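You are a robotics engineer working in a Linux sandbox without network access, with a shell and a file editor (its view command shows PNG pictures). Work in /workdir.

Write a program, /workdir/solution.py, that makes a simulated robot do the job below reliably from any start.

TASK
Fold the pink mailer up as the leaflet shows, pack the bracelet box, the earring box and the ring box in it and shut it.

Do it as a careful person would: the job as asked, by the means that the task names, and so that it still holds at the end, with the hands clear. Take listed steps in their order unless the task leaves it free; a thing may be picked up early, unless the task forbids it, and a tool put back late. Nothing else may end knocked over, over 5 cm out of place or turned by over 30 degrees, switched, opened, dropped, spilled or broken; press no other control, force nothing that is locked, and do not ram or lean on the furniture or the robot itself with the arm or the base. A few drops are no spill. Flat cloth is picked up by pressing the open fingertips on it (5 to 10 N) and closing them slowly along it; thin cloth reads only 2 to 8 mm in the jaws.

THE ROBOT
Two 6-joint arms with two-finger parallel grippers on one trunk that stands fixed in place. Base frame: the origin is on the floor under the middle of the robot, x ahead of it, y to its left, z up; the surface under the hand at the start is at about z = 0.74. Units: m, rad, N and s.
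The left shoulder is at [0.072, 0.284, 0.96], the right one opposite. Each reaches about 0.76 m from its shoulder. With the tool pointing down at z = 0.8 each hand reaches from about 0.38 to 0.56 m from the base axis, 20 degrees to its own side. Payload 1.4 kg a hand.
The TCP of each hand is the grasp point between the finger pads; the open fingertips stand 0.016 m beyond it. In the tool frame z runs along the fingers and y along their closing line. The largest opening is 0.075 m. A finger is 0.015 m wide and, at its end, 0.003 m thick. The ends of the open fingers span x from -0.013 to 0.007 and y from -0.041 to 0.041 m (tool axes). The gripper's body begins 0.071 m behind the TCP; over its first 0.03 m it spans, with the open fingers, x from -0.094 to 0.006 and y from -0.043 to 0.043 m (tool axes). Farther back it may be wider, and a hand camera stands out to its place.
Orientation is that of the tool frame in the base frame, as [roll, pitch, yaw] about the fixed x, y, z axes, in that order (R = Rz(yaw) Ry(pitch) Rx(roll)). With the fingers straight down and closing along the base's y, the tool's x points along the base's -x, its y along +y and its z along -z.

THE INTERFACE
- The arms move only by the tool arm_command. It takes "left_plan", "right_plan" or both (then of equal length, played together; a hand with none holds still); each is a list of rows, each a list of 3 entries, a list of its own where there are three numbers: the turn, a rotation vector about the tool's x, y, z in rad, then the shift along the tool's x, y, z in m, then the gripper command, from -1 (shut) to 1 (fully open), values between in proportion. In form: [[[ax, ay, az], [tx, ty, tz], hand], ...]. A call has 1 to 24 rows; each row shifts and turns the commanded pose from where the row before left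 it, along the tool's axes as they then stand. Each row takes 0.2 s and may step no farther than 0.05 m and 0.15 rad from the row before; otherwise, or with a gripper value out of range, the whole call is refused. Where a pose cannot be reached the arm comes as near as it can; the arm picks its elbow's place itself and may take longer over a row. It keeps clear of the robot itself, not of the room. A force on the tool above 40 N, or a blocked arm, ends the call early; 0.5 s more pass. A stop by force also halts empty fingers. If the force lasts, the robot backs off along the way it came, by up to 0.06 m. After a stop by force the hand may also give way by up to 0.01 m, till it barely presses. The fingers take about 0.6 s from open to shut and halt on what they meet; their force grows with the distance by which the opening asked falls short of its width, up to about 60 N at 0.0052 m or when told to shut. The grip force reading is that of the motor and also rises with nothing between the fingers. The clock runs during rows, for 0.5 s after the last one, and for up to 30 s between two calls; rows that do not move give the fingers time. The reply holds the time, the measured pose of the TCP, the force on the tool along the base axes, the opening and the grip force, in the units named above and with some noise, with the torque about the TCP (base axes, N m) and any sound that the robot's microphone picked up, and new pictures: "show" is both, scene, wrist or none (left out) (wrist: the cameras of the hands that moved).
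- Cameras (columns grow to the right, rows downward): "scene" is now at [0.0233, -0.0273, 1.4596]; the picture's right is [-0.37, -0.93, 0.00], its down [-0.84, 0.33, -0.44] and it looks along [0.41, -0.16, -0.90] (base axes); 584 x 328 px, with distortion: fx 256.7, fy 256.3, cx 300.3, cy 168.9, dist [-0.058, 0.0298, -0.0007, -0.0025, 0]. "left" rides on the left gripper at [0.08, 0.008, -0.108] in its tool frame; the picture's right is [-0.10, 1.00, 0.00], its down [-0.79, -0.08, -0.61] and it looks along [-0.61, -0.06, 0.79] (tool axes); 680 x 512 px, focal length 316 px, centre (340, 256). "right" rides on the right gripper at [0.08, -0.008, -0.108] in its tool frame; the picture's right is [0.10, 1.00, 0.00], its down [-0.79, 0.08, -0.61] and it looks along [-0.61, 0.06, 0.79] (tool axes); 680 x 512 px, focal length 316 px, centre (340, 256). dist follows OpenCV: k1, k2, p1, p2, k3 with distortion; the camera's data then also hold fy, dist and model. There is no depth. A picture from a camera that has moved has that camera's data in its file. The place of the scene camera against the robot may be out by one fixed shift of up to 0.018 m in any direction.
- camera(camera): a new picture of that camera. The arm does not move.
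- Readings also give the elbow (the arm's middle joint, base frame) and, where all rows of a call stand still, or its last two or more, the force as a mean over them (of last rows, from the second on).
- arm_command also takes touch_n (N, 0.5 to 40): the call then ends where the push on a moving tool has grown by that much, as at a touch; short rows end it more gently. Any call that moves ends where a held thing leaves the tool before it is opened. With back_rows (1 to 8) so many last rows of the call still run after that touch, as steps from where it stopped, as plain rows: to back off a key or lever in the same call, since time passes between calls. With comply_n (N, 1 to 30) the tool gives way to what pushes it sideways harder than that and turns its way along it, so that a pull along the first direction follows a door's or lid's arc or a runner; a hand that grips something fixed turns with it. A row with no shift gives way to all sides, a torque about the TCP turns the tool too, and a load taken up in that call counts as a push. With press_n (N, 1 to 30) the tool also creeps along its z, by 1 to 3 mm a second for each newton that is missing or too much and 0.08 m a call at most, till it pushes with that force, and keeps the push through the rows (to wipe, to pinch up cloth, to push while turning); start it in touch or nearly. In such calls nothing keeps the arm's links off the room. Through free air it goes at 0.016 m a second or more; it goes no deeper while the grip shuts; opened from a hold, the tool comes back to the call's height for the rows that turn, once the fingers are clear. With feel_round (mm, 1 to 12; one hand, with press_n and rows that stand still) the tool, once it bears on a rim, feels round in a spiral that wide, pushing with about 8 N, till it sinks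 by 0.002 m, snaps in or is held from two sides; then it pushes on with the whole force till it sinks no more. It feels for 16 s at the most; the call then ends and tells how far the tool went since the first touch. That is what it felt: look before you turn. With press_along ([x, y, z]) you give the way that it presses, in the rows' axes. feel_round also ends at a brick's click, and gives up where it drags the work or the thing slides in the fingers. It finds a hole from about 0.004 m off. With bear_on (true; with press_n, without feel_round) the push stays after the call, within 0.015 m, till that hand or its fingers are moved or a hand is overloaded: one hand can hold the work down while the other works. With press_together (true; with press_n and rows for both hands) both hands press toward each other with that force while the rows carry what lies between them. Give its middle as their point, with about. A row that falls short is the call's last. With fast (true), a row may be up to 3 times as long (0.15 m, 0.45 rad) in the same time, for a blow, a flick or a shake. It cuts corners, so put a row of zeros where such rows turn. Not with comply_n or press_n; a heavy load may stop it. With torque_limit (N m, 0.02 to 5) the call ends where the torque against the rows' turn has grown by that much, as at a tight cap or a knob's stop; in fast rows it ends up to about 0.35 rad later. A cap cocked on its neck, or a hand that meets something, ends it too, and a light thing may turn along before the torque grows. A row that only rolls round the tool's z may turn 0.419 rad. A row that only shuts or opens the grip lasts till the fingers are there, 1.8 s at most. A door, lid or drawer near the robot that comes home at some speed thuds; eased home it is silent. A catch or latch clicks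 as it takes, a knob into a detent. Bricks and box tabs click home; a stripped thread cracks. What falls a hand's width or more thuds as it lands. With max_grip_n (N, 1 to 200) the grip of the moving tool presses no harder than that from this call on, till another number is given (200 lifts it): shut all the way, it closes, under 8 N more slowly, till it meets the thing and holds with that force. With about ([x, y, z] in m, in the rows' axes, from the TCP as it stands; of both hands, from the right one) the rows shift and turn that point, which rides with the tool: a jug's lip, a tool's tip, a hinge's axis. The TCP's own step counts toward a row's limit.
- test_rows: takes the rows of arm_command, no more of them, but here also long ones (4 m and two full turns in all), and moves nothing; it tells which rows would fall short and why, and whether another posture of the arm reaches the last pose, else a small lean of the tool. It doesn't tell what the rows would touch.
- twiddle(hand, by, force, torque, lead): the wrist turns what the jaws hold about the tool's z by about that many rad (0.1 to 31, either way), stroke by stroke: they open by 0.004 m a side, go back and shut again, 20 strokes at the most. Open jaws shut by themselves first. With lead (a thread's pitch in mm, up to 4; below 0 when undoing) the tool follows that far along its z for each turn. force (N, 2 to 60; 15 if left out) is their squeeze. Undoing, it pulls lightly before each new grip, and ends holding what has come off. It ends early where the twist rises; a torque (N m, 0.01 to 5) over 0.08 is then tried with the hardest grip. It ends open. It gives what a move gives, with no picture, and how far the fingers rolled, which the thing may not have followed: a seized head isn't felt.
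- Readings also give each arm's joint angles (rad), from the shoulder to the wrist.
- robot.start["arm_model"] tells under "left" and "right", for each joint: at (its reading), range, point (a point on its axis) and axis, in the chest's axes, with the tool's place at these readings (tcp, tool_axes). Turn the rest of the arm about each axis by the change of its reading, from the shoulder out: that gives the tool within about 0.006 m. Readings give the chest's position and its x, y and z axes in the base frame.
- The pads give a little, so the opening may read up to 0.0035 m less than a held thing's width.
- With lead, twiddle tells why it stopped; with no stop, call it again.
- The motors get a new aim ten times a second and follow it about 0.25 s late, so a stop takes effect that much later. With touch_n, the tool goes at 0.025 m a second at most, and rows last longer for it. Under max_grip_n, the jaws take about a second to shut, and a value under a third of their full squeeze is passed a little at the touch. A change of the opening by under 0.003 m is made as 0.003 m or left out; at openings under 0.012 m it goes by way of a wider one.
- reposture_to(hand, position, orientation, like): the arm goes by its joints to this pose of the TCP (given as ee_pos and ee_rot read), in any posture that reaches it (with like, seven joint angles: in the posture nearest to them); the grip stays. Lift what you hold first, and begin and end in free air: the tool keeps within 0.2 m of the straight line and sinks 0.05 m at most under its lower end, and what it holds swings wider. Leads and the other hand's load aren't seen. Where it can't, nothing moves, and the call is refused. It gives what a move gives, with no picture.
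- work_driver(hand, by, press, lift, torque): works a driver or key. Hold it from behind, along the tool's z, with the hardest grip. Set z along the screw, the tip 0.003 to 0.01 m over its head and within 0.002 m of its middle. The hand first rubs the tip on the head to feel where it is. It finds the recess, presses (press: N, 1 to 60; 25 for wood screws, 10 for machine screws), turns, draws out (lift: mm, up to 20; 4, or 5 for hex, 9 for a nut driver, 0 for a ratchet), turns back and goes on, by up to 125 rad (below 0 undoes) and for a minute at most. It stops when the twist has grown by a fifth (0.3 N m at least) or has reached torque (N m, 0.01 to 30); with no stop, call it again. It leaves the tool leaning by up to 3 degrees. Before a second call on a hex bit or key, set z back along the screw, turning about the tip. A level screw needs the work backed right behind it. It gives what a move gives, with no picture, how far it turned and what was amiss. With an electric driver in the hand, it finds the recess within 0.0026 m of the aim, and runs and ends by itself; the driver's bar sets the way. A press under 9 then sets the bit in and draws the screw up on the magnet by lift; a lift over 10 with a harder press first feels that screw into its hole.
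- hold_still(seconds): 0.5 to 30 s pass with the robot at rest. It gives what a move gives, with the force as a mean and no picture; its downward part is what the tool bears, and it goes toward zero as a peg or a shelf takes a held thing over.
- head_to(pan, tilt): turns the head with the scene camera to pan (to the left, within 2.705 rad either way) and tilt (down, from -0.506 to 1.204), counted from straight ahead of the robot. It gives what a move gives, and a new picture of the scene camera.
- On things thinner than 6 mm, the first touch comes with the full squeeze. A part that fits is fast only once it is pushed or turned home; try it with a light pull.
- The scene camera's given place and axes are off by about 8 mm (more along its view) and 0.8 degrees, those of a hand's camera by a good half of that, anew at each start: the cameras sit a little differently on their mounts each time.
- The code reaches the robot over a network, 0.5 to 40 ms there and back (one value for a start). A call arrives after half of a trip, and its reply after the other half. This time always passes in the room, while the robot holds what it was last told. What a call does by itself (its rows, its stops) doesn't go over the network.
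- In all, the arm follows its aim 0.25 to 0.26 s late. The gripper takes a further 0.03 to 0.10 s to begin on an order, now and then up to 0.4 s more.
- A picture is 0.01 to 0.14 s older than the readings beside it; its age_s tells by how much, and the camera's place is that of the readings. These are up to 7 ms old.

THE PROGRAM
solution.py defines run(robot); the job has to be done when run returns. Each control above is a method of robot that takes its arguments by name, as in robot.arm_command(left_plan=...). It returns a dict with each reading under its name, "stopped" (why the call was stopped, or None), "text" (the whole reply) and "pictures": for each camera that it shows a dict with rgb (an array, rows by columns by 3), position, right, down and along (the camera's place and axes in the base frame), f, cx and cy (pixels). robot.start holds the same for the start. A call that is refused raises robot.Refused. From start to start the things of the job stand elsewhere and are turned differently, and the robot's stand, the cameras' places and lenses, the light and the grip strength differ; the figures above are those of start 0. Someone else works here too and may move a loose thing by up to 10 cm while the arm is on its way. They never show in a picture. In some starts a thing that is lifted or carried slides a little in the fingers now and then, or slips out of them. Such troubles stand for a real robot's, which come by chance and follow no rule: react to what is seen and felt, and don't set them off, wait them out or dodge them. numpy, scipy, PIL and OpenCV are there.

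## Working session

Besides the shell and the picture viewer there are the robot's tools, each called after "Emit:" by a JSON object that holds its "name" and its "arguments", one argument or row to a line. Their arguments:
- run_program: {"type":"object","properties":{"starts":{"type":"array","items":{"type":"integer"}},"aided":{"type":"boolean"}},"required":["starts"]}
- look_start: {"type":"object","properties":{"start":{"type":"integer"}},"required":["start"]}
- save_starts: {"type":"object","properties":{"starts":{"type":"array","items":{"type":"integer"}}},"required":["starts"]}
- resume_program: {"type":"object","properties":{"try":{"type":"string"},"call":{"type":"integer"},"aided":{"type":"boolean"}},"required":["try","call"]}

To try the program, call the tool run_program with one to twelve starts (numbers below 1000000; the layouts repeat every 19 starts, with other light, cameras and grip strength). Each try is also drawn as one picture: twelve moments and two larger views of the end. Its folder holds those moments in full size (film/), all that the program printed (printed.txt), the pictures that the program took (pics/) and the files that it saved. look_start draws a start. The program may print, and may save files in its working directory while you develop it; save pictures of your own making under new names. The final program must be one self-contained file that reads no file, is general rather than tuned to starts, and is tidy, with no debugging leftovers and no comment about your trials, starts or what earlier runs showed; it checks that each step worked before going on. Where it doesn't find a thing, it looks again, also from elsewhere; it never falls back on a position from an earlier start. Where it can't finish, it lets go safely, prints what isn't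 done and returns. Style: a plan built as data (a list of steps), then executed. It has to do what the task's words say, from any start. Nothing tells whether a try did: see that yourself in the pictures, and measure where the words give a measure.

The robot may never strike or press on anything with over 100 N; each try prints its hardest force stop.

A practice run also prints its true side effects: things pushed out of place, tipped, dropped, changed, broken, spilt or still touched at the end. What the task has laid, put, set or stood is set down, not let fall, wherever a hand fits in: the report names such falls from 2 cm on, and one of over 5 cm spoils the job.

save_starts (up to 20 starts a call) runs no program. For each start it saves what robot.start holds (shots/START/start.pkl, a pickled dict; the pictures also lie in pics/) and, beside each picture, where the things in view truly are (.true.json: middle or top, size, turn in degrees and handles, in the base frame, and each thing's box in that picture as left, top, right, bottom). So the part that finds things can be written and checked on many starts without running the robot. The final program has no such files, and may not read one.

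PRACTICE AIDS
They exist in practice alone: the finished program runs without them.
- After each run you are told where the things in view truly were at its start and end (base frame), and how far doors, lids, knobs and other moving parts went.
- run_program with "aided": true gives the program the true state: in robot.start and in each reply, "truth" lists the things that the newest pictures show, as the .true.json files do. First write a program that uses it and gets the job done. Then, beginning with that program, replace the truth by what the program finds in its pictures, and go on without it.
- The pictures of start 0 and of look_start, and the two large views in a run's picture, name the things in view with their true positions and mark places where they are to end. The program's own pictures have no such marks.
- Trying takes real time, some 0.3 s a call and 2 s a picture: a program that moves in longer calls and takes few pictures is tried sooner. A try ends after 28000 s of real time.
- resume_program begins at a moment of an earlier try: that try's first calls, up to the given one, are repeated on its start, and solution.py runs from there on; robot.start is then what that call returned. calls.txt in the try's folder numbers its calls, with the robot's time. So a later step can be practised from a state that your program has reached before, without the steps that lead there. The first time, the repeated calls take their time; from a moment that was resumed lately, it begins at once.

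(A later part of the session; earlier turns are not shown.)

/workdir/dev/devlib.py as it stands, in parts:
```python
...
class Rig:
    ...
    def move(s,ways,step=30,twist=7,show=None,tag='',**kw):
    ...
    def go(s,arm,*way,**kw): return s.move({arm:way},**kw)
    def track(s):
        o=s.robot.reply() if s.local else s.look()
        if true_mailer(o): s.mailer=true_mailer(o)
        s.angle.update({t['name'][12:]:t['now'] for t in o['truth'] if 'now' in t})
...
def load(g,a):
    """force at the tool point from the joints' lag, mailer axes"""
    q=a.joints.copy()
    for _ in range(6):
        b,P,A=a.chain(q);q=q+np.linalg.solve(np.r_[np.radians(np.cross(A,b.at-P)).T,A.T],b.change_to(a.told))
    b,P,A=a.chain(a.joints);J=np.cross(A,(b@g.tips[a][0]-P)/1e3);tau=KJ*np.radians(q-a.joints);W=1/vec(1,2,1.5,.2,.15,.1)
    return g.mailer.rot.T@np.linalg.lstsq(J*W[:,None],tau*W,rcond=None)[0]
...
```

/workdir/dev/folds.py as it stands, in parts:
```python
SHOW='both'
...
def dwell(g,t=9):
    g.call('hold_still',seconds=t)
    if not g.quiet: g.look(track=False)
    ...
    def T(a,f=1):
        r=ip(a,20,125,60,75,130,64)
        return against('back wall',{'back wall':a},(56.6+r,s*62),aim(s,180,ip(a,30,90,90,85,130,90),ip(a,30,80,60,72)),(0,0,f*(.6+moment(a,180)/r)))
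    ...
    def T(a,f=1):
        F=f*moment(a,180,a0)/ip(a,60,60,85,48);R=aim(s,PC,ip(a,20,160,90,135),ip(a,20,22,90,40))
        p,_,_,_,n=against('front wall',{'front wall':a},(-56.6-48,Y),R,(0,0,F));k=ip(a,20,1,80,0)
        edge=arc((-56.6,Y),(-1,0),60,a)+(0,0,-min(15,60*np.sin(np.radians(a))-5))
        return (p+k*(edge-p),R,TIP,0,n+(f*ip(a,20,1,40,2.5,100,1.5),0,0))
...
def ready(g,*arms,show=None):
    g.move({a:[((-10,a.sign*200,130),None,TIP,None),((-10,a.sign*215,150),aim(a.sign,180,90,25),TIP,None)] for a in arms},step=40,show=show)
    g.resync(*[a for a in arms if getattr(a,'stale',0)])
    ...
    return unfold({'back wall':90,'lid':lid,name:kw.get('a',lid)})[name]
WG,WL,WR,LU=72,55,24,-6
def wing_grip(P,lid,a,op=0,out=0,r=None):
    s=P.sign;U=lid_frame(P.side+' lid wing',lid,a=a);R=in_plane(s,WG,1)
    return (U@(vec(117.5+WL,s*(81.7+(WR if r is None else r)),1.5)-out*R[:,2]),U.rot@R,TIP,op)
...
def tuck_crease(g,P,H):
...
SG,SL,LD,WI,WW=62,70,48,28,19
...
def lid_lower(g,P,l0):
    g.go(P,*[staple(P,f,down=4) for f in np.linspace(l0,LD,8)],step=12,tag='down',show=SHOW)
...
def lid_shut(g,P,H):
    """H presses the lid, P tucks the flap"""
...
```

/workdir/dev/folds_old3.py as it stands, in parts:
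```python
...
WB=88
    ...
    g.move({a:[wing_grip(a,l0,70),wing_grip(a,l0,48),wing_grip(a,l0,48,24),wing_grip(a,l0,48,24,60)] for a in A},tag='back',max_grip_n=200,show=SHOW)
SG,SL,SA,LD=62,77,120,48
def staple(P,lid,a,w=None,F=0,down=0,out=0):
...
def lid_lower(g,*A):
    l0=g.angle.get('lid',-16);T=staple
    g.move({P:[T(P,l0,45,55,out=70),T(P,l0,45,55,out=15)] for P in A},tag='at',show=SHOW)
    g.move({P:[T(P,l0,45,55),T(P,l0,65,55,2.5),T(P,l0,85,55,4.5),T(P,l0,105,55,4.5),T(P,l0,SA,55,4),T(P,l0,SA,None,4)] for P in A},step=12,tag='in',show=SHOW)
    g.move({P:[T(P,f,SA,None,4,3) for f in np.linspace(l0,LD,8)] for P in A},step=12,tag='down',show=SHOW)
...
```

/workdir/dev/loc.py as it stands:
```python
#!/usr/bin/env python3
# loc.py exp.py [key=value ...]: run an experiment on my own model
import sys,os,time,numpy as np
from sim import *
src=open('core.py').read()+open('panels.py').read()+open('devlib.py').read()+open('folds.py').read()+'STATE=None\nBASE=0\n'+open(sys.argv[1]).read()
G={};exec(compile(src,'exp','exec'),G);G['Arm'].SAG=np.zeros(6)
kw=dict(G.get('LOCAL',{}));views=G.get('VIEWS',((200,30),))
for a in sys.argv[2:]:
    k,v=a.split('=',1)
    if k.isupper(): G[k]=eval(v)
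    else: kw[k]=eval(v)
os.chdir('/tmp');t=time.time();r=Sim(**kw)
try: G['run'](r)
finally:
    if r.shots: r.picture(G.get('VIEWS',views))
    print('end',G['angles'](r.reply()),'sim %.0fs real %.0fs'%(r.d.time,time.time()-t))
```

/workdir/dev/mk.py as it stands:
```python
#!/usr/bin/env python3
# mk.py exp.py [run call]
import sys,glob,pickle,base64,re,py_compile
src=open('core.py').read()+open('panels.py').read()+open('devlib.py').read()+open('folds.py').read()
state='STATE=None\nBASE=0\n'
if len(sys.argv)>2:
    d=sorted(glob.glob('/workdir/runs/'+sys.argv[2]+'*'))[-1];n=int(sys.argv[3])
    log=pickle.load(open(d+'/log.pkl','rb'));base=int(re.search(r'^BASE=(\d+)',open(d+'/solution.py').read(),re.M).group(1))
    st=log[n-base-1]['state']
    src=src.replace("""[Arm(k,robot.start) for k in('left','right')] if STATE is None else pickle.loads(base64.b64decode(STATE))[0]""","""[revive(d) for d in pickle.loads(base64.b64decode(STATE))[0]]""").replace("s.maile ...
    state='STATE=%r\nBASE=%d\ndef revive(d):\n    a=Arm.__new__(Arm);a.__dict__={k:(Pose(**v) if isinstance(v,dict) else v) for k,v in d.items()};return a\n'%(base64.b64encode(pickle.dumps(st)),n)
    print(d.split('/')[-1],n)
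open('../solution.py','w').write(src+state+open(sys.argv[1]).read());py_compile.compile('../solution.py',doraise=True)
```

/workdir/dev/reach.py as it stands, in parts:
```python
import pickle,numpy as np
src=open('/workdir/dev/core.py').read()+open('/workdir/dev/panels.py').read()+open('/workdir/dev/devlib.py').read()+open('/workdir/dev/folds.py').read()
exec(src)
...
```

```bash
cd /workdir/dev; cp folds.py folds_old4.py; cp folds_old3.py folds.py; python3 - <<'E'
s=open('folds.py').read()
a=s.index('WB=88');b=s.index('SG,SL,SA,LD')
s=s[:a]+'''WB,WC=115,61
def wing_turn(g,P):
    g.go(P,*[wing_grip(P,LU,b) for b in np.linspace(25,WB,8)],tag='turn',show=SHOW);dwell(g)
    g.go(P,wing_grip(P,LU,90),wing_grip(P,LU,WC),tag='back',show=SHOW)
def wings_crease(g,P,H):
    a0=g.angle.get(P.side+' lid wing',0);A=(P,H);l0=LU
    g.go(P,wing_grip(P,l0,a0+25,50,110),wing_grip(P,l0,a0,50,60),wing_grip(P,l0,a0,50),wing_grip(P,l0,a0),None,tag='grip',max_grip_n=40,show=SHOW)
    wing_turn(g,P)
    g.go(H,wing_grip(H,l0,0,20,r=-14),wing_grip(H,l0,0,20),wing_grip(H,l0,0),None,tag='regrip',max_grip_n=40,show=SHOW)
    wing_turn(g,H)
    g.move({a:[wing_grip(a,l0,WC+3),wing_grip(a,l0,WC+3,24),wing_grip(a,l0,WC+3,24,60)] for a in A},tag='back',max_grip_n=200,show=SHOW)
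'''+s[b:]
s=s.replace("g.move({P:[T(P,l0,45,55,out=70),T(P,l0,45,55,out=15)] for P in A}","g.move({P:[T(P,l0,62,55,out=70),T(P,l0,62,55,out=15)] for P in A}").replace("[T(P,l0,45,55),T(P,l0,65,55,2.5),T(P,l0,85,55,4.5)","[T(P,l0,62,55),T(P,l0,75,55,2),T(P,l0,90,55,4)")
open('folds.py','w').write(s)
E
cat > e37.py <<'E'
LOCAL=dict(mailer=(380,0,0),muf=.7,gsm=4e-7,latched=('right','left'),rest={'right lid wing':14,'back wall':88,'lid':-15,'front wall':88,**{s+k:v for s in('left','right') for k,v in {' inner wall':95,' outer wall':89,' wall top':84,' front ear':90,' back ear':90}.items()}});VIEWS=((180,5),(270,5))
def run(robot):
    global SHOW
    g=Rig(robot);L,R=g.arms;g.angle={'lid':-16};SHOW='scene'
    if g.local: g.track();ready(g,L,R);g.quiet=True;tuck_crease(g,R,L);g.quiet=False
    g.angle['right lid wing']=14
    wings_crease(g,R,L);g.track();lid_lower(g,L,R)
    g.angle['tuck flap']=99;lid_shut(g,R,L);ready(g,L,R,show='both');g.track();dwell(g)
E
./loc.py e37.py | ./f3; cat reach.py; cat flt
```

```text
1 l(-8,216,150) e(2,1,0) F(2,0,1) w75 r(-8,-216,150) e(2,-1,0) F(2,0,1) w75 Rw=14 lid=-15 M380,0,740 -0 t0 
8 grip r(56,-104,120) e(0,1,2) F(-1,0,2) w3 Rw=14 tuck=96 M372,1,741 -0 t0 Lm0~lid:29 Lm1~llw:10 Lm1~lid:15 Lm2~llw:8 Lp0~lid:12 Lp1~llw:10 Lp1~lid:15 Lp2~llw:11 Rm0~lid:8 Rm0~rlw:8 Rm1~lid:6 Rm1~rlw:10 Rp0~rlw:11 Rp0~tf:14 Rp1~rlw:8 Rp1~tf:5
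9 turn r(36,-54,130) e(-5,18,10) F(-16,-11,9) w9 Lw=16 Rw=92 lid=14 tuck=94 M371,28,758 -9 t12 Lm0~lid:57 Lm1~llw:5 Lm1~lid:13 Lm2~llw:6 Lp0~llw:4 Lp0~lid:16 Lp1~llw:27 Lp1~lid:30 Lp2~llw:12 Rm0~rlw:19 Rm1~rlw:51 Rp0~rlw:94 Rp1~rlw:30 Rp1~tf:81
11 look Rw=115 tuck=88 M373,2,741 1 t1
12 back r(41,-94,118) e(-1,-1,-1) F(-3,0,5) w3 Rw=62 lid=5 tuck=88 M379,4,741 1 t1 Lm0~lid:57 Lm1~llw:11 Lm1~lid:14 Lm2~llw:9 Lp0~llw:7 Lp0~lid:26 Lp1~llw:25 Lp1~lid:29 Lp2~llw:11 Rm0~rlw:20 Rm1~rlw:47 Rp0~rlw:81 Rp1~rlw:22 Rp1~tf:63 Rp2~tf:42
13 regrip l(64,107,117) e(2,1,0) F(-3,-1,1) w3 Lw=-3 Rw=64 lid=2 tuck=88 M379,5,742 3 t1 Lm0~llw:6 Lm1~llw:8 Lm2~llw:9 Lp0~llw:9 Lp1~llw:8 Lp2~llw:6 Rm0~rlw:11 Rm1~rlw:10 Rp0~rlw:15 Rp1~rlw:11
15 turn l(25,45,117) e(-15,-26,-2) F(-16,4,7) w3 Lw=92 Rw=86 tuck=89 M370,-51,744 18 t3 Lm0~llw:54 Lm1~llw:32 Lm2~llw:10 Lm2~tf:52 Lp0~llw:17 Lp1~llw:45 Lp2~llw:14 Lwrist2~Rbody!:17 Rm0~rlw:18 Rm1~rlw:13 Rp0~rlw:18 Rp1~rlw:19
17 look Lw=106 Rw=72 tuck=83 M358,-16,750 9 t8
18 back l(44,94,123) e(3,0,4) F(-1,1,4) w3 Lw=56 Rw=69 tuck=83 M369,-1,746 6 t3 Lm0~llw:34 Lm1~llw:32 Lm2~tf:33 Lp0~llw:18 Lp1~llw:33 Rm0~rlw:20 Rm1~rlw:22 Rp0~rlw:20 Rp1~rlw:20 
19 back r(-7,-118,143) e(1,0,0) F(5,1,-4) w24 l(-7,118,143) e(1,0,0) F(5,-1,-4) w24 Lw=59 Rw=68 tuck=83 M370,1,740 5 t0 Lm0~llw:19 Lm1~llw:15 Lp0~llw:13 Lp1~llw:18 Rm0~rlw:27 Rm1~rlw:27 Rp0~rlw:15 Rp1~rlw:15 
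20 at l(29,116,140) e(0,-1,0) F(4,1,-2) w55 r(29,-116,139) e(0,1,-1) F(4,-2,-1) w55 Lw=59 Rw=68 tuck=83 M370,1,740 5 t0 
21 in l(43,88,137) e(14,17,-3) F(3,18,1) w28 r(43,-94,134) e(14,-22,-6) F(4,-18,-1) w28 Lw=35 Rw=58 lid=6 tuck=83 M380,-4,740 9 t0 Lm0~llw:25 Lp1~llw:23 Rm0~rlw:14 Rm1~rlw:13 Rp0~rlw:24 
22 down l(17,84,108) e(37,12,16) F(7,14,13) w28 r(25,-96,105) e(44,-25,12) F(7,-18,13) w28 Lw=18 Rw=39 lid=23 tuck=83 M378,-0,741 11 t1 Lm0~llw:16 Lm1~llw:8 Lp1~llw:7 Rm1~rlw:20 Rp0~rlw:29 llw~lwt:1 rlw~rwt:161
24 top l(36,-1,135) e(20,-9,28) F(7,5,19) w7 Lw=-29 Rw=-26 lid=72 tuck=83 M353,3,781 -47 t26 Lbody~llw:57 Lm0~llw:6 Lm0~lid:71 Lm1~llw:12 Lm1~lid:14 Lm2~llw:14 Lp0~llw:36 Lp0~lwt:38 Lp0~lid:28 Lp1~llw:31 Lp1~lid:18 Lp2~llw:10 Rm0~bw:9 Rm1~base:1 Rm1~rlw:2 Rp0~
26 flap r(-69,-3,123) e(0,-1,0) F(-2,-4,1) Lw=-45 Rw=-19 lid=56 tuck=83 M292,-1,755 -53 t8 Lbody~llw:10 Lm0~llw:3 Lm0~lid:68 Lm1~llw:8 Lm2~llw:11 Lp0~llw:39 Lp0~lwt:23 Lp0~lid:20 Lp1~llw:30 Lp2~llw:11 Rm0~bw:3 bw~lwt:2 bw~rwt:2 rlw~rwt:12
27 fold r(-33,-3,103) e(7,-1,5) F(-3,-2,2) l(4,15,100) e(-11,7,-6) F(3,0,2) w3 Lw=-46 Rw=-19 lid=55 tuck=83 M289,-2,753 -53 t7 Lbody~llw:1 Lm0~llw:4 Lm0~lid:15 Lm1~llw:5 Lm2~llw:5 Lp0~llw:6 Lp1~llw:5 Lp2~llw:5 bw~lwt:0 bw~rwt:0 rlw~rwt:8
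28 enter r(-33,-2,95) e(10,0,7) F(0,-2,3) l(-1,16,92) e(-12,8,-9) F(5,-1,0) w3 Lw=-49 Rw=-18 lid=55 tuck=83 M281,-5,749 -51 t5 Lbody~Rm2!:1 Lbody~llw:1 Lm0~llw:5 Lm0~lid:6 Lm1~llw:5 Lm2~llw:5 Lp0~llw:5 Lp1~llw:5 Lp2~llw:5 bw~lwt:0 bw~rwt:0 rlw~rwt:9
29 enter r(-35,5,78) e(18,7,17) F(-1,-3,10) l(-4,23,76) e(-6,15,-11) F(4,2,1) w3 Lw=-55 Rw=-18 lid=58 tuck=83 M273,-4,740 -47 t0 Lbody~Rbody!:3 Lbody~Rm2!:0 Lbody~llw:2 Lm0~llw:6 Lm0~lid:4 Lm1~llw:7 Lm2~llw:6 Lp0~llw:6 Lp1~llw:6 Lp2~llw:7 Rp0~lid:8 bw~lwt:0 bw
30 away r(-73,-131,102) e(1,1,0) F(4,3,-2) Lw=-53 Rw=-18 lid=57 tuck=83 M262,-7,740 -49 t0 Lbody~llw:2 Lm0~llw:7 Lm0~lid:1 Lm1~llw:6 Lm2~llw:6 Lp0~llw:5 Lp1~llw:6 Lp2~llw:7 Rp0~lid:6 bw~lwt:1 bw~rwt:1 rlw~rwt:14
31 shut l(-5,6,74) e(-1,-2,7) F(0,3,15) w3 Lw=-52 Rw=-26 lid=74 tuck=83 M265,-10,752 -49 t12 Lbody~llw:3 Lm0~llw:7 Lm1~llw:7 Lm2~llw:7 Lp0~llw:6 Lp1~llw:7 Lp2~llw:7 rlw~rwt:15
32 press l(-4,5,73) e(-1,-3,6) F(1,2,21) w3 Lw=-53 Rw=-27 lid=75 tuck=80 M265,-9,752 -49 t13 Lbody~llw:4 Lm0~llw:7 Lm1~llw:6 Lm2~llw:5 Lp0~llw:4 Lp1~llw:5 Lp2~llw:7 fw~tf:1 rlw~rwt:14
34 look Lw=-53 Rw=-3 lid=78 tuck=77 M265,-9,746 -49 t6
35 up l(-5,37,126) e(-2,-1,-1) F(0,-1,-1) w3 Lw=-47 lid=46 tuck=78 M289,7,768 -53 t20 Lbody~llw:6 Lm0~llw:8 Lm0~lid:17 Lm1~llw:8 Lm2~llw:12 Lp0~llw:13 Lp1~llw:9 Lp2~llw:10 fw~tf:1 rlw~rwt:14
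36 l(-11,213,149) e(-1,-2,-1) F(1,-1,-2) w3 r(-10,-214,150) e(0,1,0) F(-5,1,0) Lw=-17 lid=42 tuck=79 M275,220,781 -49 t26 Lm0~llw:13 Lm0~lid:24 Lm1~llw:10 Lm2~llw:7 Lp0~llw:23 Lp1~llw:14 Lp2~llw:8 
38 look Lw=-16 Rw=2 lid=43 tuck=81 M275,222,782 -50 t27
end Lw=-16 Rw=2 lid=43 tuck=81 M275,222,782 -50 t27 sim 126s real 43s
import pickle,numpy as np
src=open('/workdir/dev/core.py').read()+open('/workdir/dev/panels.py').read()+open('/workdir/dev/devlib.py').read()+open('/workdir/dev/folds.py').read()
exec(src)
st=pickle.load(open('/workdir/shots/13/start.pkl','rb'));L,R=Arm('left',st),Arm('right',st)
def margin(P,way,M):
    q=P.solve(Pose((330,P.sign*220,900),aim(P.sign,180,90,25)),P.joints)[0];worst=99;E=0;wj=0
    for w in way:
        rot=M.rot@w[1];G=Pose(M@w[0]-rot@w[2],rot);q,e=P.solve(G,q);m=np.minimum(q-P.limits[:,0],P.limits[:,1]-q)
        if m.min()<worst: worst,wj=m.min(),m.argmin()
        E=max(E,e)
    return '%3.0f(j%d)'%(worst,wj) if E<1 else '  x%-4.0f'%E
#!/bin/bash
sed -E 's/ w-?0//g; s/[LR][pm]0~base:[0-9]*//g; s/ M[0-9,-]* -?[0-9]* t0/&/; s/  +/ /g' | cut -c1-${1:-230}
```

```bash
cd /workdir/dev; ./loc.py e37.py WL=45 WG=80 | ./f3 | sed -E 's/[LR][pm][01]~(lid|[lr]lw):[0-9]* *//g' | head -22
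```

```text
1 l(-8,216,150) e(2,1,0) F(2,0,1) w75 r(-8,-216,150) e(2,-1,0) F(2,0,1) w75 Rw=14 lid=-15 M380,0,740 -0 t0 
 IK miss left 10 [ -6.5 56.9 75.2 88. 13.2 -118. ] 0
8 grip r(55,-104,110) e(0,1,2) F(0,0,3) w3 Rw=14 tuck=96 M372,1,740 -0 t0 Lm2~llw:9 Lp2~llw:13 Rp0~tf:14 Rp1~tf:5
10 turn r(36,-66,112) e(-4,5,3) F(-5,-5,4) w3 Lw=3 Rw=112 lid=-2 tuck=96 M371,8,740 -2 t0 Lm2~llw:6 Lp2~llw:10 Rp2~tf:28
12 look Rw=115 tuck=91 M371,3,741 0 t1
13 back r(41,-92,110) e(0,1,1) F(0,2,5) w3 Rw=61 lid=3 tuck=91 M374,3,741 0 t0 Lm2~llw:9 Lp2~llw:12 Rp2~tf:20
14 regrip l(62,106,107) e(1,1,0) F(-3,-2,1) w3 Rw=62 lid=2 tuck=91 M374,3,741 1 t1 
16 turn l(35,66,108) e(-5,-6,-1) F(-5,4,3) w3 Lw=108 Rw=69 tuck=91 M373,-13,741 5 t0 Lm2~tf:13 Lwrist2~Rbody!:16 
18 look Lw=111 Rw=65 tuck=90 M372,-6,740 3 t0
19 back l(40,93,109) e(0,-1,-1) F(0,-1,5) w3 Lw=59 Rw=64 tuck=90 M373,-2,741 2 t1 Lm2~tf:8 
20 back r(-11,-119,125) e(0,-1,-1) F(3,0,-7) w24 l(-11,119,125) e(0,0,-1) F(3,0,-7) w24 Lw=61 Rw=65 tuck=90 M373,-1,740 2 t0 
21 at l(29,116,139) e(0,-1,-1) F(4,1,-2) w55 r(29,-116,139) e(0,1,-1) F(4,-1,-1) w55 Lw=61 Rw=65 tuck=90 M373,-1,740 2 t0 
22 in l(30,71,141) e(1,-1,1) F(4,5,-2) w27 r(30,-71,140) e(0,0,1) F(4,-5,-2) w27 Lw=119 Rw=122 lid=2 tuck=90 M368,-2,740 2 t0 
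23 down l(-22,71,94) e(-2,-1,1) F(1,6,7) w27 r(-22,-71,94) e(-2,0,1) F(0,-6,7) w27 Lw=119 Rw=122 lid=50 tuck=90 M368,-2,740 2 t0 
25 top l(13,9,106) e(-3,1,-1) F(1,0,4) Lw=88 Rw=118 lid=48 tuck=90 M371,1,740 0 t0 bw~lwt:1 bw~rwt:1 liw~llw:1 
27 flap r(-69,-3,123) e(0,-1,0) F(-2,-4,1) Lw=88 Rw=88 lid=49 tuck=90 M369,4,740 0 t0 bw~lwt:1 bw~rwt:1 liw~llw:1 riw~rlw:1
28 fold r(-42,-2,99) e(-2,0,0) F(-7,-3,4) l(9,11,102) e(-5,3,-4) F(3,0,3) Lw=88 Rw=88 lid=53 tuck=123 M370,4,740 1 t0 Rm0~tf:5 bw~lwt:1 bw~rwt:1 liw~llw:1 riw~rlw:1
29 enter r(-44,-2,89) e(-1,0,1) F(-4,-2,4) l(7,12,97) e(-3,4,-4) F(6,-1,3) Lw=88 Rw=88 lid=58 tuck=124 M371,4,740 1 t0 Lbody~Rm2!:1 Rm0~tf:6 liw~llw:2 riw~rlw:2
30 enter r(-53,-1,63) e(0,1,1) F(-2,-1,4) l(1,12,84) e(0,4,-3) F(5,0,3) Lw=88 Rw=88 lid=72 tuck=113 M371,5,740 1 t0 Lbody~Rbody!:3 Lbody~Rm2!:0 Rm0~tf:4 bw~lwt:1 bw~rwt:1 liw~llw:1 riw~rlw:1
31 away r(-73,-131,102) e(0,1,0) F(3,4,-2) Lw=88 Rw=88 lid=72 tuck=99 M371,5,740 1 t0 Rm0~tf:2 Rp0~fw:0 bw~lwt:1 bw~rwt:1 liw~llw:1 riw~rlw:0
32 shut l(-2,12,63) e(1,4,-4) F(1,0,8) Lw=88 Rw=88 lid=92 tuck=96 M371,5,740 1 t0 bw~lwt:1 bw~rwt:1 base~tf:1 fw~tf:1 liw~llw:2 riw~rlw:2
33 press l(-3,12,63) e(1,4,-4) F(1,0,16) Lw=88 Rw=88 lid=92 tuck=96 M370,5,740 1 t0 bw~lwt:1 bw~rwt:1 base~tf:4 liw~llw:1 riw~rlw:0
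```

```bash
cd /workdir/dev; sed -i 's/^WG,WL,WR,LU=72,55,24,-6/WG,WL,WR,LU=78,45,24,-6/' folds.py; ./loc.py e37.py | ./f3 | sed -E 's/[LR][pm][01]~(lid|[lr]lw):[0-9]* *//g' | sed -n '2,9p;22,30p'; ./mk.py e37.py 062 312
```

```text
8 grip r(56,-104,110) e(0,1,2) F(0,0,3) w3 Rw=14 tuck=96 M373,1,740 0 t0 Lm2~llw:8 Lp2~llw:11 Rp0~tf:14 Rp1~tf:4
9 turn r(35,-64,112) e(-5,7,3) F(-7,-6,4) w3 Lw=5 Rw=110 lid=-2 tuck=96 M370,11,740 -3 t0 Lm2~llw:7 Lp2~llw:11 Rp2~tf:34
11 look Rw=115 tuck=90 M370,4,741 0 t1
12 back r(41,-92,110) e(0,1,1) F(-1,1,5) w3 Rw=61 lid=3 tuck=90 M375,4,741 0 t0 Lm2~llw:9 Lp2~llw:12 Rp2~tf:24
13 regrip l(62,107,107) e(1,1,0) F(-3,-2,1) w3 Rw=62 lid=2 tuck=90 M375,4,741 1 t1 
15 turn l(33,62,108) e(-7,-9,-2) F(-8,4,3) w3 Lw=105 Rw=72 tuck=89 M374,-20,740 8 t0 Lm2~tf:23 Lwrist2~Rbody!:17 
17 look Lw=110 Rw=66 lid=-2 tuck=87 M371,-7,741 4 t0
18 back l(40,93,110) e(0,-1,0) F(-1,0,4) w3 Lw=59 Rw=65 lid=-2 tuck=87 M373,-2,741 3 t1 Lm2~tf:12 
34 look Lw=-2 Rw=15 lid=61 tuck=78 M418,-90,890 131 t151
35 up l(-3,38,126) e(0,0,-1) F(0,-1,-1) Rw=16 lid=50 tuck=78 M414,-80,904 135 t157 Lbody~bw:2 Lm2~bw:2 Rm2~rlw:7 Rp2~rlw:14 rlw~row:4
36 l(-11,214,149) e(-1,-1,-1) F(1,-1,-2) r(-3,-215,154) e(7,0,4) F(-5,0,4) w3 Rw=-28 lid=18 tuck=91 M527,-214,849 95 t106 Rm2~rlw:9 Rp2~rlw:8 
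38 look Rw=-29 lid=25 tuck=91 M525,-219,846 91 t104
end Rw=-29 lid=25 tuck=91 M525,-219,846 91 t104 sim 125s real 46s
062_start13 312
```

Emit:
{"name": "resume_program", "arguments": {
  "try": "062_start13",
  "call": 312,
  "aided": true
}}

```text
start 13: the program ran to its end; ended at 747 s after 35 calls; force stops 0; side effects: none; picture: runs/063_start13/film.png
truly, at the start (base frame, m): pink mailer middle [0.421, 0.005, 0.741], turned -97.0 degrees; bracelet box middle [0.419, -0.299, 0.749], turned 132.0 degrees; pink mailer inside top [0.425, 0.005, 0.743], turned -97.0 degrees; earring box middle [0.318, -0.262, 0.749], turned -94.0 degrees; ring box middle [0.395, 0.36, 0.75], turned -80.0 degrees; pink mailer left front ear middle [0.35, 0.129, 0.741], turned to -0.0 degrees (shut 90.0, open 0.0); pink mailer right wall top middle [0.403, -0.152, 0.741], turned to 0.0 degrees (shut 90.0, open 0.0); pink mailer right inner wall middle [0.399, -0.185, 0.741], turned to 0.0 degrees (shut 90.0, open 0.0); pink mailer right outer wall middle [0.407, -0.118, 0.741], turned to -0.0 degrees (shut 90.0, open 0.0); pink mailer right front ear middle [0.323, -0.099, 0.741], turned to -0.0 degrees (shut 90.0, open 0.0); pink mailer front wall middle [0.335, 0.015, 0.741], turned to 0.0 degrees (shut 90.0, open 0.0); pink mailer left outer wall middle [0.436, 0.128, 0.741], turned to -0.0 degrees (shut 90.0, open 0.0); pink mailer left wall top middle [0.44, 0.162, 0.741], turned to 0.0 degrees (shut 90.0, open 0.0); pink mailer right back ear middle [0.493, -0.119, 0.741], turned to 0.0 degrees (shut 90.0, open 0.0); pink mailer left inner wall middle [0.444, 0.195, 0.741], turned to 0.0 degrees (shut 90.0, open 0.0); pink mailer left back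 ear middle [0.52, 0.109, 0.741], turned to 0.0 degrees (shut 90.0, open 0.0)
truly, at the end (base frame, m): pink mailer middle [0.273, 0.117, 0.741], turned -89.0 degrees; bracelet box middle [0.419, -0.299, 0.749], turned 132.0 degrees; pink mailer inside top [0.277, 0.117, 0.743], turned -89.0 degrees; earring box middle [0.318, -0.271, 0.749], turned -106.0 degrees; ring box middle [0.395, 0.36, 0.75], turned -80.0 degrees; pink mailer left lid wing middle [0.311, 0.21, 0.859], turned to 62.7 degrees (shut 90.0, open 0.0); pink mailer lid middle [0.332, 0.118, 0.857], turned to -5.1 degrees (shut 90.0, open 0.0); pink mailer tuck flap middle [0.309, 0.118, 0.909], turned to 99.5 degrees (shut 90.0, open 0.0); pink mailer left wall top middle [0.272, 0.207, 0.803], turned to 80.0 degrees (shut 90.0, open 0.0); pink mailer left inner wall middle [0.272, 0.204, 0.774], turned to 99.3 degrees (shut 90.0, open 0.0); pink mailer left outer wall middle [0.272, 0.211, 0.772], turned to 89.6 degrees (shut 90.0, open 0.0); pink mailer back wall middle [0.329, 0.118, 0.772], turned to 91.0 degrees (shut 90.0, open 0.0); pink mailer right lid wing middle [0.314, 0.026, 0.859], turned to 63.0 degrees (shut 90.0, open 0.0); pink mailer front wall middle [0.216, 0.116, 0.772], turned to 89.6 degrees (shut 90.0, open 0.0); pink mailer right wall top middle [0.274, 0.027, 0.803], turned to 81.4 degrees (shut 90.0, open 0.0); pink mailer right inner wall middle [0.274, 0.031, 0.774], turned to 97.8 degrees (shut 90.0, open 0.0)
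truly, parts that move: pink mailer left front ear turns from 90 (shut) to 0 (open) degrees: -0 at the start, -0 to -0 on the way, -0 at the end; pink mailer right wall top turns from 90 (shut) to 0 (open) degrees: 0 at the start, 0 to 83 on the way, 81.4 at the end; pink mailer right inner wall turns from 90 (shut) to 0 (open) degrees: 0 at the start, 0 to 97.8 on the way, 97.8 at the end; pink mailer right outer wall turns from 90 (shut) to 0 (open) degrees: -0 at the start, -0 to 89.7 on the way, 89.6 at the end; pink mailer right front ear turns from 90 (shut) to 0 (open) degrees: -0 at the start, -0 to -0 on the way, -0 at the end; pink mailer front wall turns from 90 (shut) to 0 (open) degrees: 0 at the start, 0 to 89.6 on the way, 89.6 at the end; pink mailer left outer wall turns from 90 (shut) to 0 (open) degrees: -0 at the start, -0 to 89.6 on the way, 89.6 at the end; pink mailer left wall top turns from 90 (shut) to 0 (open) degrees: 0 at the start, 0 to 80 on the way, 80 at the end
0 Lt=80 Lw=62 Rbe=90 Ri=98 Ro=90 Rt=82 Rw=63 tuck=93 M383,-3,741 1 t0  
325 look Lbe=90 Li=99 Lo=90 Lt=80 Lw=62 Rbe=90 Ri=98 Ro=90 Rt=82 Rw=63 tuck=93 M383,-3,741 1 t0
326 at l(40,117,141) e(0,0,-2) F(6,3,-3) w55 r(39,-118,141) e(-1,-1,-2) F(7,-2,-2) w55 Lbe=90 Lo=90 Lt=80 Lw=62 Rbe=90 Ri=98 Ro=90 Rt=82 Rw=63 lid=-10 tuck=93 M383,-3,741 1 t0  
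327 in l(38,67,144) e(-2,-5,1) F(6,1,-2) w27 r(37,-66,143) e(-3,5,0) F(6,-3,-3) w27 Lbe=90 Li=99 Lo=90 Lt=80 Lw=63 Rbe=90 Rt=82 Rw=63 b=91 lid=-11 tuck=93 M337,-10,741 -4 t0  
328 down l(-24,68,90) e(-4,-3,-3) F(0,2,3) w27 r(-26,-68,89) e(-6,3,-4) F(-1,-1,4) w27 Lbe=90 Li=99 Lo=90 Lt=80 Lw=63 Rbe=90 Rt=82 Rw=63 b=91 lid=-10 tuck=93 M282,-10,741 -3 t0  
330 top l(3,13,98) e(-13,5,-9) F(0,1,1) w0 Lbe=90 Lt=80 Lw=63 Rbe=90 Ri=98 Ro=90 Rt=82 Rw=63 b=91 lid=-10 tuck=93 M279,-10,741 -2 t0  
332 flap r(-70,-4,122) e(-1,-2,-1) F(-3,-6,1) w0 Lbe=90 Lw=63 Rbe=90 Ri=98 Ro=90 Rt=82 Rw=71 b=91 f=90 lid=-10 tuck=93 M266,101,741 2 t0  
333 fold r(-33,-4,103) e(7,-2,5) F(-3,-3,1) w0 l(2,14,97) e(-13,6,-9) F(3,-1,1) w0 Lbe=90 Lw=63 Rbe=90 Ri=98 Ro=90 Rt=82 Rw=66 b=91 f=90 lid=-11 tuck=93 M267,109,741 3 t0  
334 enter r(-33,-1,96) e(10,1,8) F(0,-3,5) w0 l(-3,15,91) e(-14,7,-10) F(7,-1,2) w0 Lbe=90 Lw=63 Rbe=90 Ri=98 Ro=90 Rt=82 Rw=74 b=91 f=90 lid=-8 tuck=107 M267,110,741 3 t0  
335 enter r(-44,4,71) e(9,6,9) F(1,-3,7) w0 l(-12,18,80) e(-14,10,-7) F(0,0,4) w0 Lbe=90 Lw=63 Rbe=90 Ri=98 Ro=90 Rt=82 Rw=96 b=91 f=90 lid=-4 tuck=123 M272,116,742 1 t0  
336 away r(-74,-131,102) e(0,1,0) F(3,2,-1) w0 Lbe=90 Lw=63 Rbe=90 Ri=98 Ro=90 Rt=81 Rw=63 b=91 f=90 lid=-8 tuck=125 M273,118,741 1 t0  
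337 shut l(-22,22,62) e(-19,14,-4) F(2,-1,20) w0 Lbe=90 Lw=63 Rbe=90 Ri=98 Ro=90 Rt=81 Rw=63 b=91 f=90 lid=-5 tuck=129 M273,118,741 1 t0  
338 press l(-39,29,56) e(-36,21,-11) F(-1,-6,25) w0 Lbe=90 Lw=63 Rbe=90 Ri=98 Ro=90 Rt=81 Rw=63 b=91 f=90 lid=2 tuck=117 M273,118,741 1 t0  
340 look Lbe=90 Lw=63 Rbe=90 Ri=98 Ro=90 Rt=81 Rw=63 b=91 f=90 lid=3 tuck=116 M273,118,742 1 t0
341 up l(-2,38,125) e(1,0,-2) F(0,-1,-4) w0 Lt=80 Lw=63 Rbe=90 Ri=98 Ro=90 Rt=81 Rw=63 b=91 f=90 lid=-5 tuck=100 M273,117,741 1 t0  
342  l(-8,214,148) e(2,-1,-2) F(6,1,-1) w0 r(-10,-215,150) e(0,0,0) F(-7,0,-1) w0 Li=99 Lo=90 Lt=80 Lw=63 Ri=98 Rt=81 Rw=63 b=91 f=90 lid=-5 tuck=100 M273,117,741 1 t0  
345 look Li=99 Lo=90 Lt=80 Lw=63 Ri=98 Rt=81 Rw=63 b=91 f=90 lid=-5 tuck=100 M273,117,741 1 t0
347 look Li=99 Lo=90 Lt=80 Lw=63 Ri=98 Rt=81 Rw=63 b=91 f=90 lid=-5 tuck=100 M273,117,741 1 t0
```

```bash
cd /workdir/dev; head -20 ../runs/063_start13/printed.txt | cut -c1-260; ls ../runs/063_start13/pics | head -50; ls ../runs/063_start13/film; cat mont.py
```

```text
313 grip r(54,-105,109) e(-1,0,1) F(-1,1,-1) w2 Lbe=90 Li=99 Lt=80 Rbe=90 Ri=98 Ro=90 Rt=82 Rw=13 lid=-8 tuck=99 M380,0,742 0 t0  
314 turn r(39,-65,113) e(-1,7,4) F(-17,-14,7) w4 Lbe=90 Li=99 Lt=80 Lw=11 Rbe=90 Ri=98 Ro=90 Rt=82 Rw=101 lid=-3 tuck=99 M386,18,747 -6 t5  
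316 look Lbe=90 Li=99 Lt=80 Lw=6 Rbe=90 Ri=98 Ro=90 Rt=82 Rw=108 lid=-9 tuck=96 M386,10,742 -3 t0
317 back r(41,-92,112) e(1,1,3) F(3,3,-1) w2 Lbe=90 Li=99 Lt=80 Rbe=90 Ri=98 Ro=90 Rt=82 Rw=61 lid=-7 tuck=96 M383,1,742 0 t0  
318 regrip l(62,106,107) e(1,0,0) F(3,3,0) w2 Lbe=90 Li=99 Lo=90 Lt=80 Rbe=90 Ri=98 Ro=90 Rt=82 Rw=61 lid=-7 M383,1,742 0 t0  
320 turn l(41,63,113) e(1,-9,4) F(-9,3,6) w3 Lbe=90 Li=99 Lt=80 Lw=108 Rbe=90 Ri=98 Ro=90 Rt=82 Rw=68 lid=-10 tuck=93 M385,-17,741 3 t0  
322 look Lbe=90 Li=99 Lt=80 Lw=108 Rbe=90 Ri=98 Ro=90 Rt=82 Rw=68 lid=-10 tuck=93 M385,-16,742 3 t0
323 back l(42,92,112) e(1,-2,3) F(0,0,5) w2 Lbe=90 Li=99 Lo=90 Lt=80 Lw=61 Rbe=90 Ri=98 Ro=90 Rt=82 Rw=62 lid=-9 M382,-3,742 1 t1  
324 back r(-11,-118,127) e(1,0,-1) F(1,1,0) w24 l(-11,117,127) e(1,-1,-1) F(2,0,-1) w24 Lbe=90 Li=99 Lo=90 Lt=80 Lw=62 Rbe=90 Ri=98 Ro=90 Rt=82 Rw=63 tuck=93 M383,-3,741 1 t0  
325 look Lbe=90 Li=99 Lo=90 Lt=80 Lw=62 Rbe=90 Ri=98 Ro=90 Rt=82 Rw=63 tuck=93 M383,-3,741 1 t0
326 at l(40,117,141) e(0,0,-2) F(6,3,-3) w55 r(39,-118,141) e(-1,-1,-2) F(7,-2,-2) w55 Lbe=90 Lo=90 Lt=80 Lw=62 Rbe=90 Ri=98 Ro=90 Rt=82 Rw=63 lid=-10 tuck=93 M383,-3,741 1 t0  
327 in l(38,67,144) e(-2,-5,1) F(6,1,-2) w27 r(37,-66,143) e(-3,5,0) F(6,-3,-3) w27 Lbe=90 Li=99 Lo=90 Lt=80 Lw=63 Rbe=90 Rt=82 Rw=63 b=91 lid=-11 tuck=93 M337,-10,741 -4 t0  
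328 down l(-24,68,90) e(-4,-3,-3) F(0,2,3) w27 r(-26,-68,89) e(-6,3,-4) F(-1,-1,4) w27 Lbe=90 Li=99 Lo=90 Lt=80 Lw=63 Rbe=90 Rt=82 Rw=63 b=91 lid=-10 tuck=93 M282,-10,741 -3 t0  
330 top l(3,13,98) e(-13,5,-9) F(0,1,1) w0 Lbe=90 Lt=80 Lw=63 Rbe=90 Ri=98 Ro=90 Rt=82 Rw=63 b=91 lid=-10 tuck=93 M279,-10,741 -2 t0  
332 flap r(-70,-4,122) e(-1,-2,-1) F(-3,-6,1) w0 Lbe=90 Lw=63 Rbe=90 Ri=98 Ro=90 Rt=82 Rw=71 b=91 f=90 lid=-10 tuck=93 M266,101,741 2 t0  
333 fold r(-33,-4,103) e(7,-2,5) F(-3,-3,1) w0 l(2,14,97) e(-13,6,-9) F(3,-1,1) w0 Lbe=90 Lw=63 Rbe=90 Ri=98 Ro=90 Rt=82 Rw=66 b=91 f=90 lid=-11 tuck=93 M267,109,741 3 t0  
334 enter r(-33,-1,96) e(10,1,8) F(0,-3,5) w0 l(-3,15,91) e(-14,7,-10) F(7,-1,2) w0 Lbe=90 Lw=63 Rbe=90 Ri=98 Ro=90 Rt=82 Rw=74 b=91 f=90 lid=-8 tuck=107 M267,110,741 3 t0  
335 enter r(-44,4,71) e(9,6,9) F(1,-3,7) w0 l(-12,18,80) e(-14,10,-7) F(0,0,4) w0 Lbe=90 Lw=63 Rbe=90 Ri=98 Ro=90 Rt=82 Rw=96 b=91 f=90 lid=-4 tuck=123 M272,116,742 1 t0  
336 away r(-74,-131,102) e(0,1,0) F(3,2,-1) w0 Lbe=90 Lw=63 Rbe=90 Ri=98 Ro=90 Rt=81 Rw=63 b=91 f=90 lid=-8 tuck=125 M273,118,741 1 t0  
337 shut l(-22,22,62) e(-19,14,-4) F(2,-1,20) w0 Lbe=90 Lw=63 Rbe=90 Ri=98 Ro=90 Rt=81 Rw=63 b=91 f=90 lid=-5 tuck=129 M273,118,741 1 t0  
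377_scene.json
377_scene.png
378_scene.json
378_scene.png
379_scene.json
379_scene.png
381_scene.json
381_scene.png
382_scene.json
382_scene.png
383_scene.json
383_scene.png
385_scene.json
385_scene.png
387_scene.json
387_scene.png
388_scene.json
388_scene.png
389_scene.json
389_scene.png
390_scene.json
390_scene.png
391_scene.json
391_scene.png
392_scene.json
392_scene.png
393_scene.json
393_scene.png
395_scene.json
395_scene.png
397_scene.json
397_scene.png
398_scene.json
398_scene.png
399_scene.json
399_scene.png
400_scene.json
400_scene.png
401_scene.json
401_scene.png
402_scene.json
402_scene.png
403_scene.json
403_scene.png
405_scene.json
405_scene.png
406_scene.json
406_scene.png
407_left.json
407_left.png
00_598s.png
01_642s.png
02_658s.png
03_671s.png
04_685s.png
05_691s.png
06_703s.png
07_713s.png
08_718s.png
09_730s.png
10_736s.png
11_747s.png
import sys,glob
from PIL import Image, ImageDraw
# usage: mont.py run cols scale name1 name2 ...   (wrist pictures are turned 180 deg)
run=sorted(glob.glob('/workdir/runs/'+sys.argv[1]+'*'))[-1]; cols=int(sys.argv[2]); sc=float(sys.argv[3])
fs=[]
for n in sys.argv[4:]: fs+=sorted(glob.glob(run+'/pics/'+n+'*.png'))
ims=[]
for f in fs:
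    im=Image.open(f).convert('RGB')
    if 'scene' not in f: im=im.rotate(180)
    im=im.resize((int(im.width*sc),int(im.height*sc)),Image.LANCZOS)
    ImageDraw.Draw(im).text((3,3),f.split('/')[-1][:-4],fill=(255,255,0)); ims.append(im)
W=max(i.width for i in ims);H=max(i.height for i in ims)
out=Image.new('RGB',(W*min(cols,len(ims)),H*((len(ims)+cols-1)//cols)))
for k,i in enumerate(ims): out.paste(i,((k%cols)*W,(k//cols)*H))
out.save('/tmp/a.png'); print(out.size)
```

View /workdir/runs/063_start13/film.png

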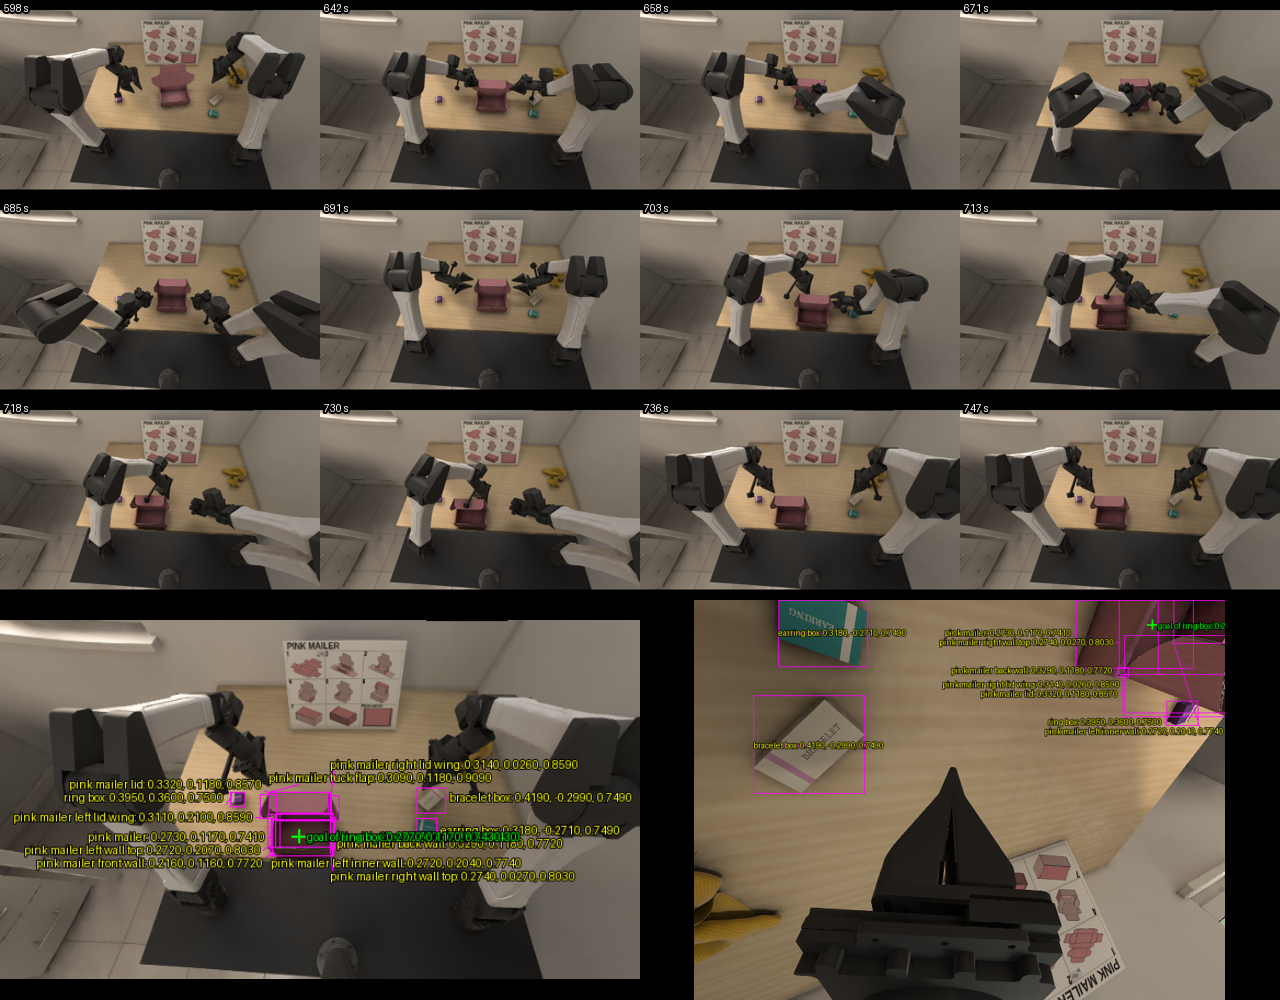

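```bash
cd /workdir; python3 - <<'E'
from PIL import Image
im=Image.open('runs/063_start13/film/00_598s.png');print(im.size)
import glob,json
best=[]
for f in glob.glob('runs/*/pics/*_left.json')+glob.glob('runs/*/pics/*_right.json'):
    j=json.load(open(f))
    import numpy as np
    try: p=np.array(j['position']);a=np.array(j['along'])
    except: continue
    if 'start13' not in f: continue
    t=np.array([.72,0,.86])-p;d=np.linalg.norm(t);c=t@a/d
    best.append((c/d,c,d,f))
best.sort(reverse=True);print([b for b in best if b[1]>.85][:6])
E
cat dev/crop.py
```

```text
(640, 400)
[(np.float64(3.937162598210535), np.float64(0.9311909768422437), np.float64(0.23651321316154833), 'runs/002_start13/pics/010_left.json'), (np.float64(3.8685128861186047), np.float64(0.8884709206088578), np.float64(0.22966730285349712), 'runs/002_start13/pics/008_left.json'), (np.float64(3.86659758476987), np.float64(0.9120126764707182), np.float64(0.23586956141053889), 'runs/002_start13/pics/009_left.json'), (np.float64(3.496583830460434), np.float64(0.8613385560695316), np.float64(0.2463371673134202), 'runs/002_start13/pics/007_left.json'), (np.float64(3.16751854836246), np.float64(0.9293836786805576), np.float64(0.293410650795093), 'runs/002_start13/pics/006_left.json'), (np.float64(2.4415712186011946), np.float64(0.9647270771135708), np.float64(0.39512551170482524), 'runs/040_start13/pics/195_right.json')]
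import sys,glob
from PIL import Image, ImageDraw
# usage: crop.py run cols scale x0 y0 x1 y1 names...
run=sorted(glob.glob('/workdir/runs/'+sys.argv[1]+'*'))[-1]; cols=int(sys.argv[2]); sc=float(sys.argv[3]); box=tuple(map(int,sys.argv[4:8]))
fs=[]
for n in sys.argv[8:]: fs+=sorted(glob.glob(run+'/pics/'+n+'*.png'))
ims=[]
for f in fs:
    im=Image.open(f).convert('RGB')
    if 'scene' not in f: im=im.rotate(180)
    im=im.crop(box)
    im=im.resize((int(im.width*sc),int(im.height*sc)),Image.LANCZOS)
    ImageDraw.Draw(im).text((3,3),f.split('/')[-1][:-4],fill=(255,255,0)); ims.append(im)
W=max(i.width for i in ims);H=max(i.height for i in ims)
out=Image.new('RGB',(W*min(cols,len(ims)),H*((len(ims)+cols-1)//cols)))
for k,i in enumerate(ims): out.paste(i,((k%cols)*W,(k//cols)*H))
out.save('/tmp/a.png'); print(out.size)
```

```bash
cd /workdir/dev; python3 mont.py 002 1 1.6 010_left
```

```text
(1088, 819)
```

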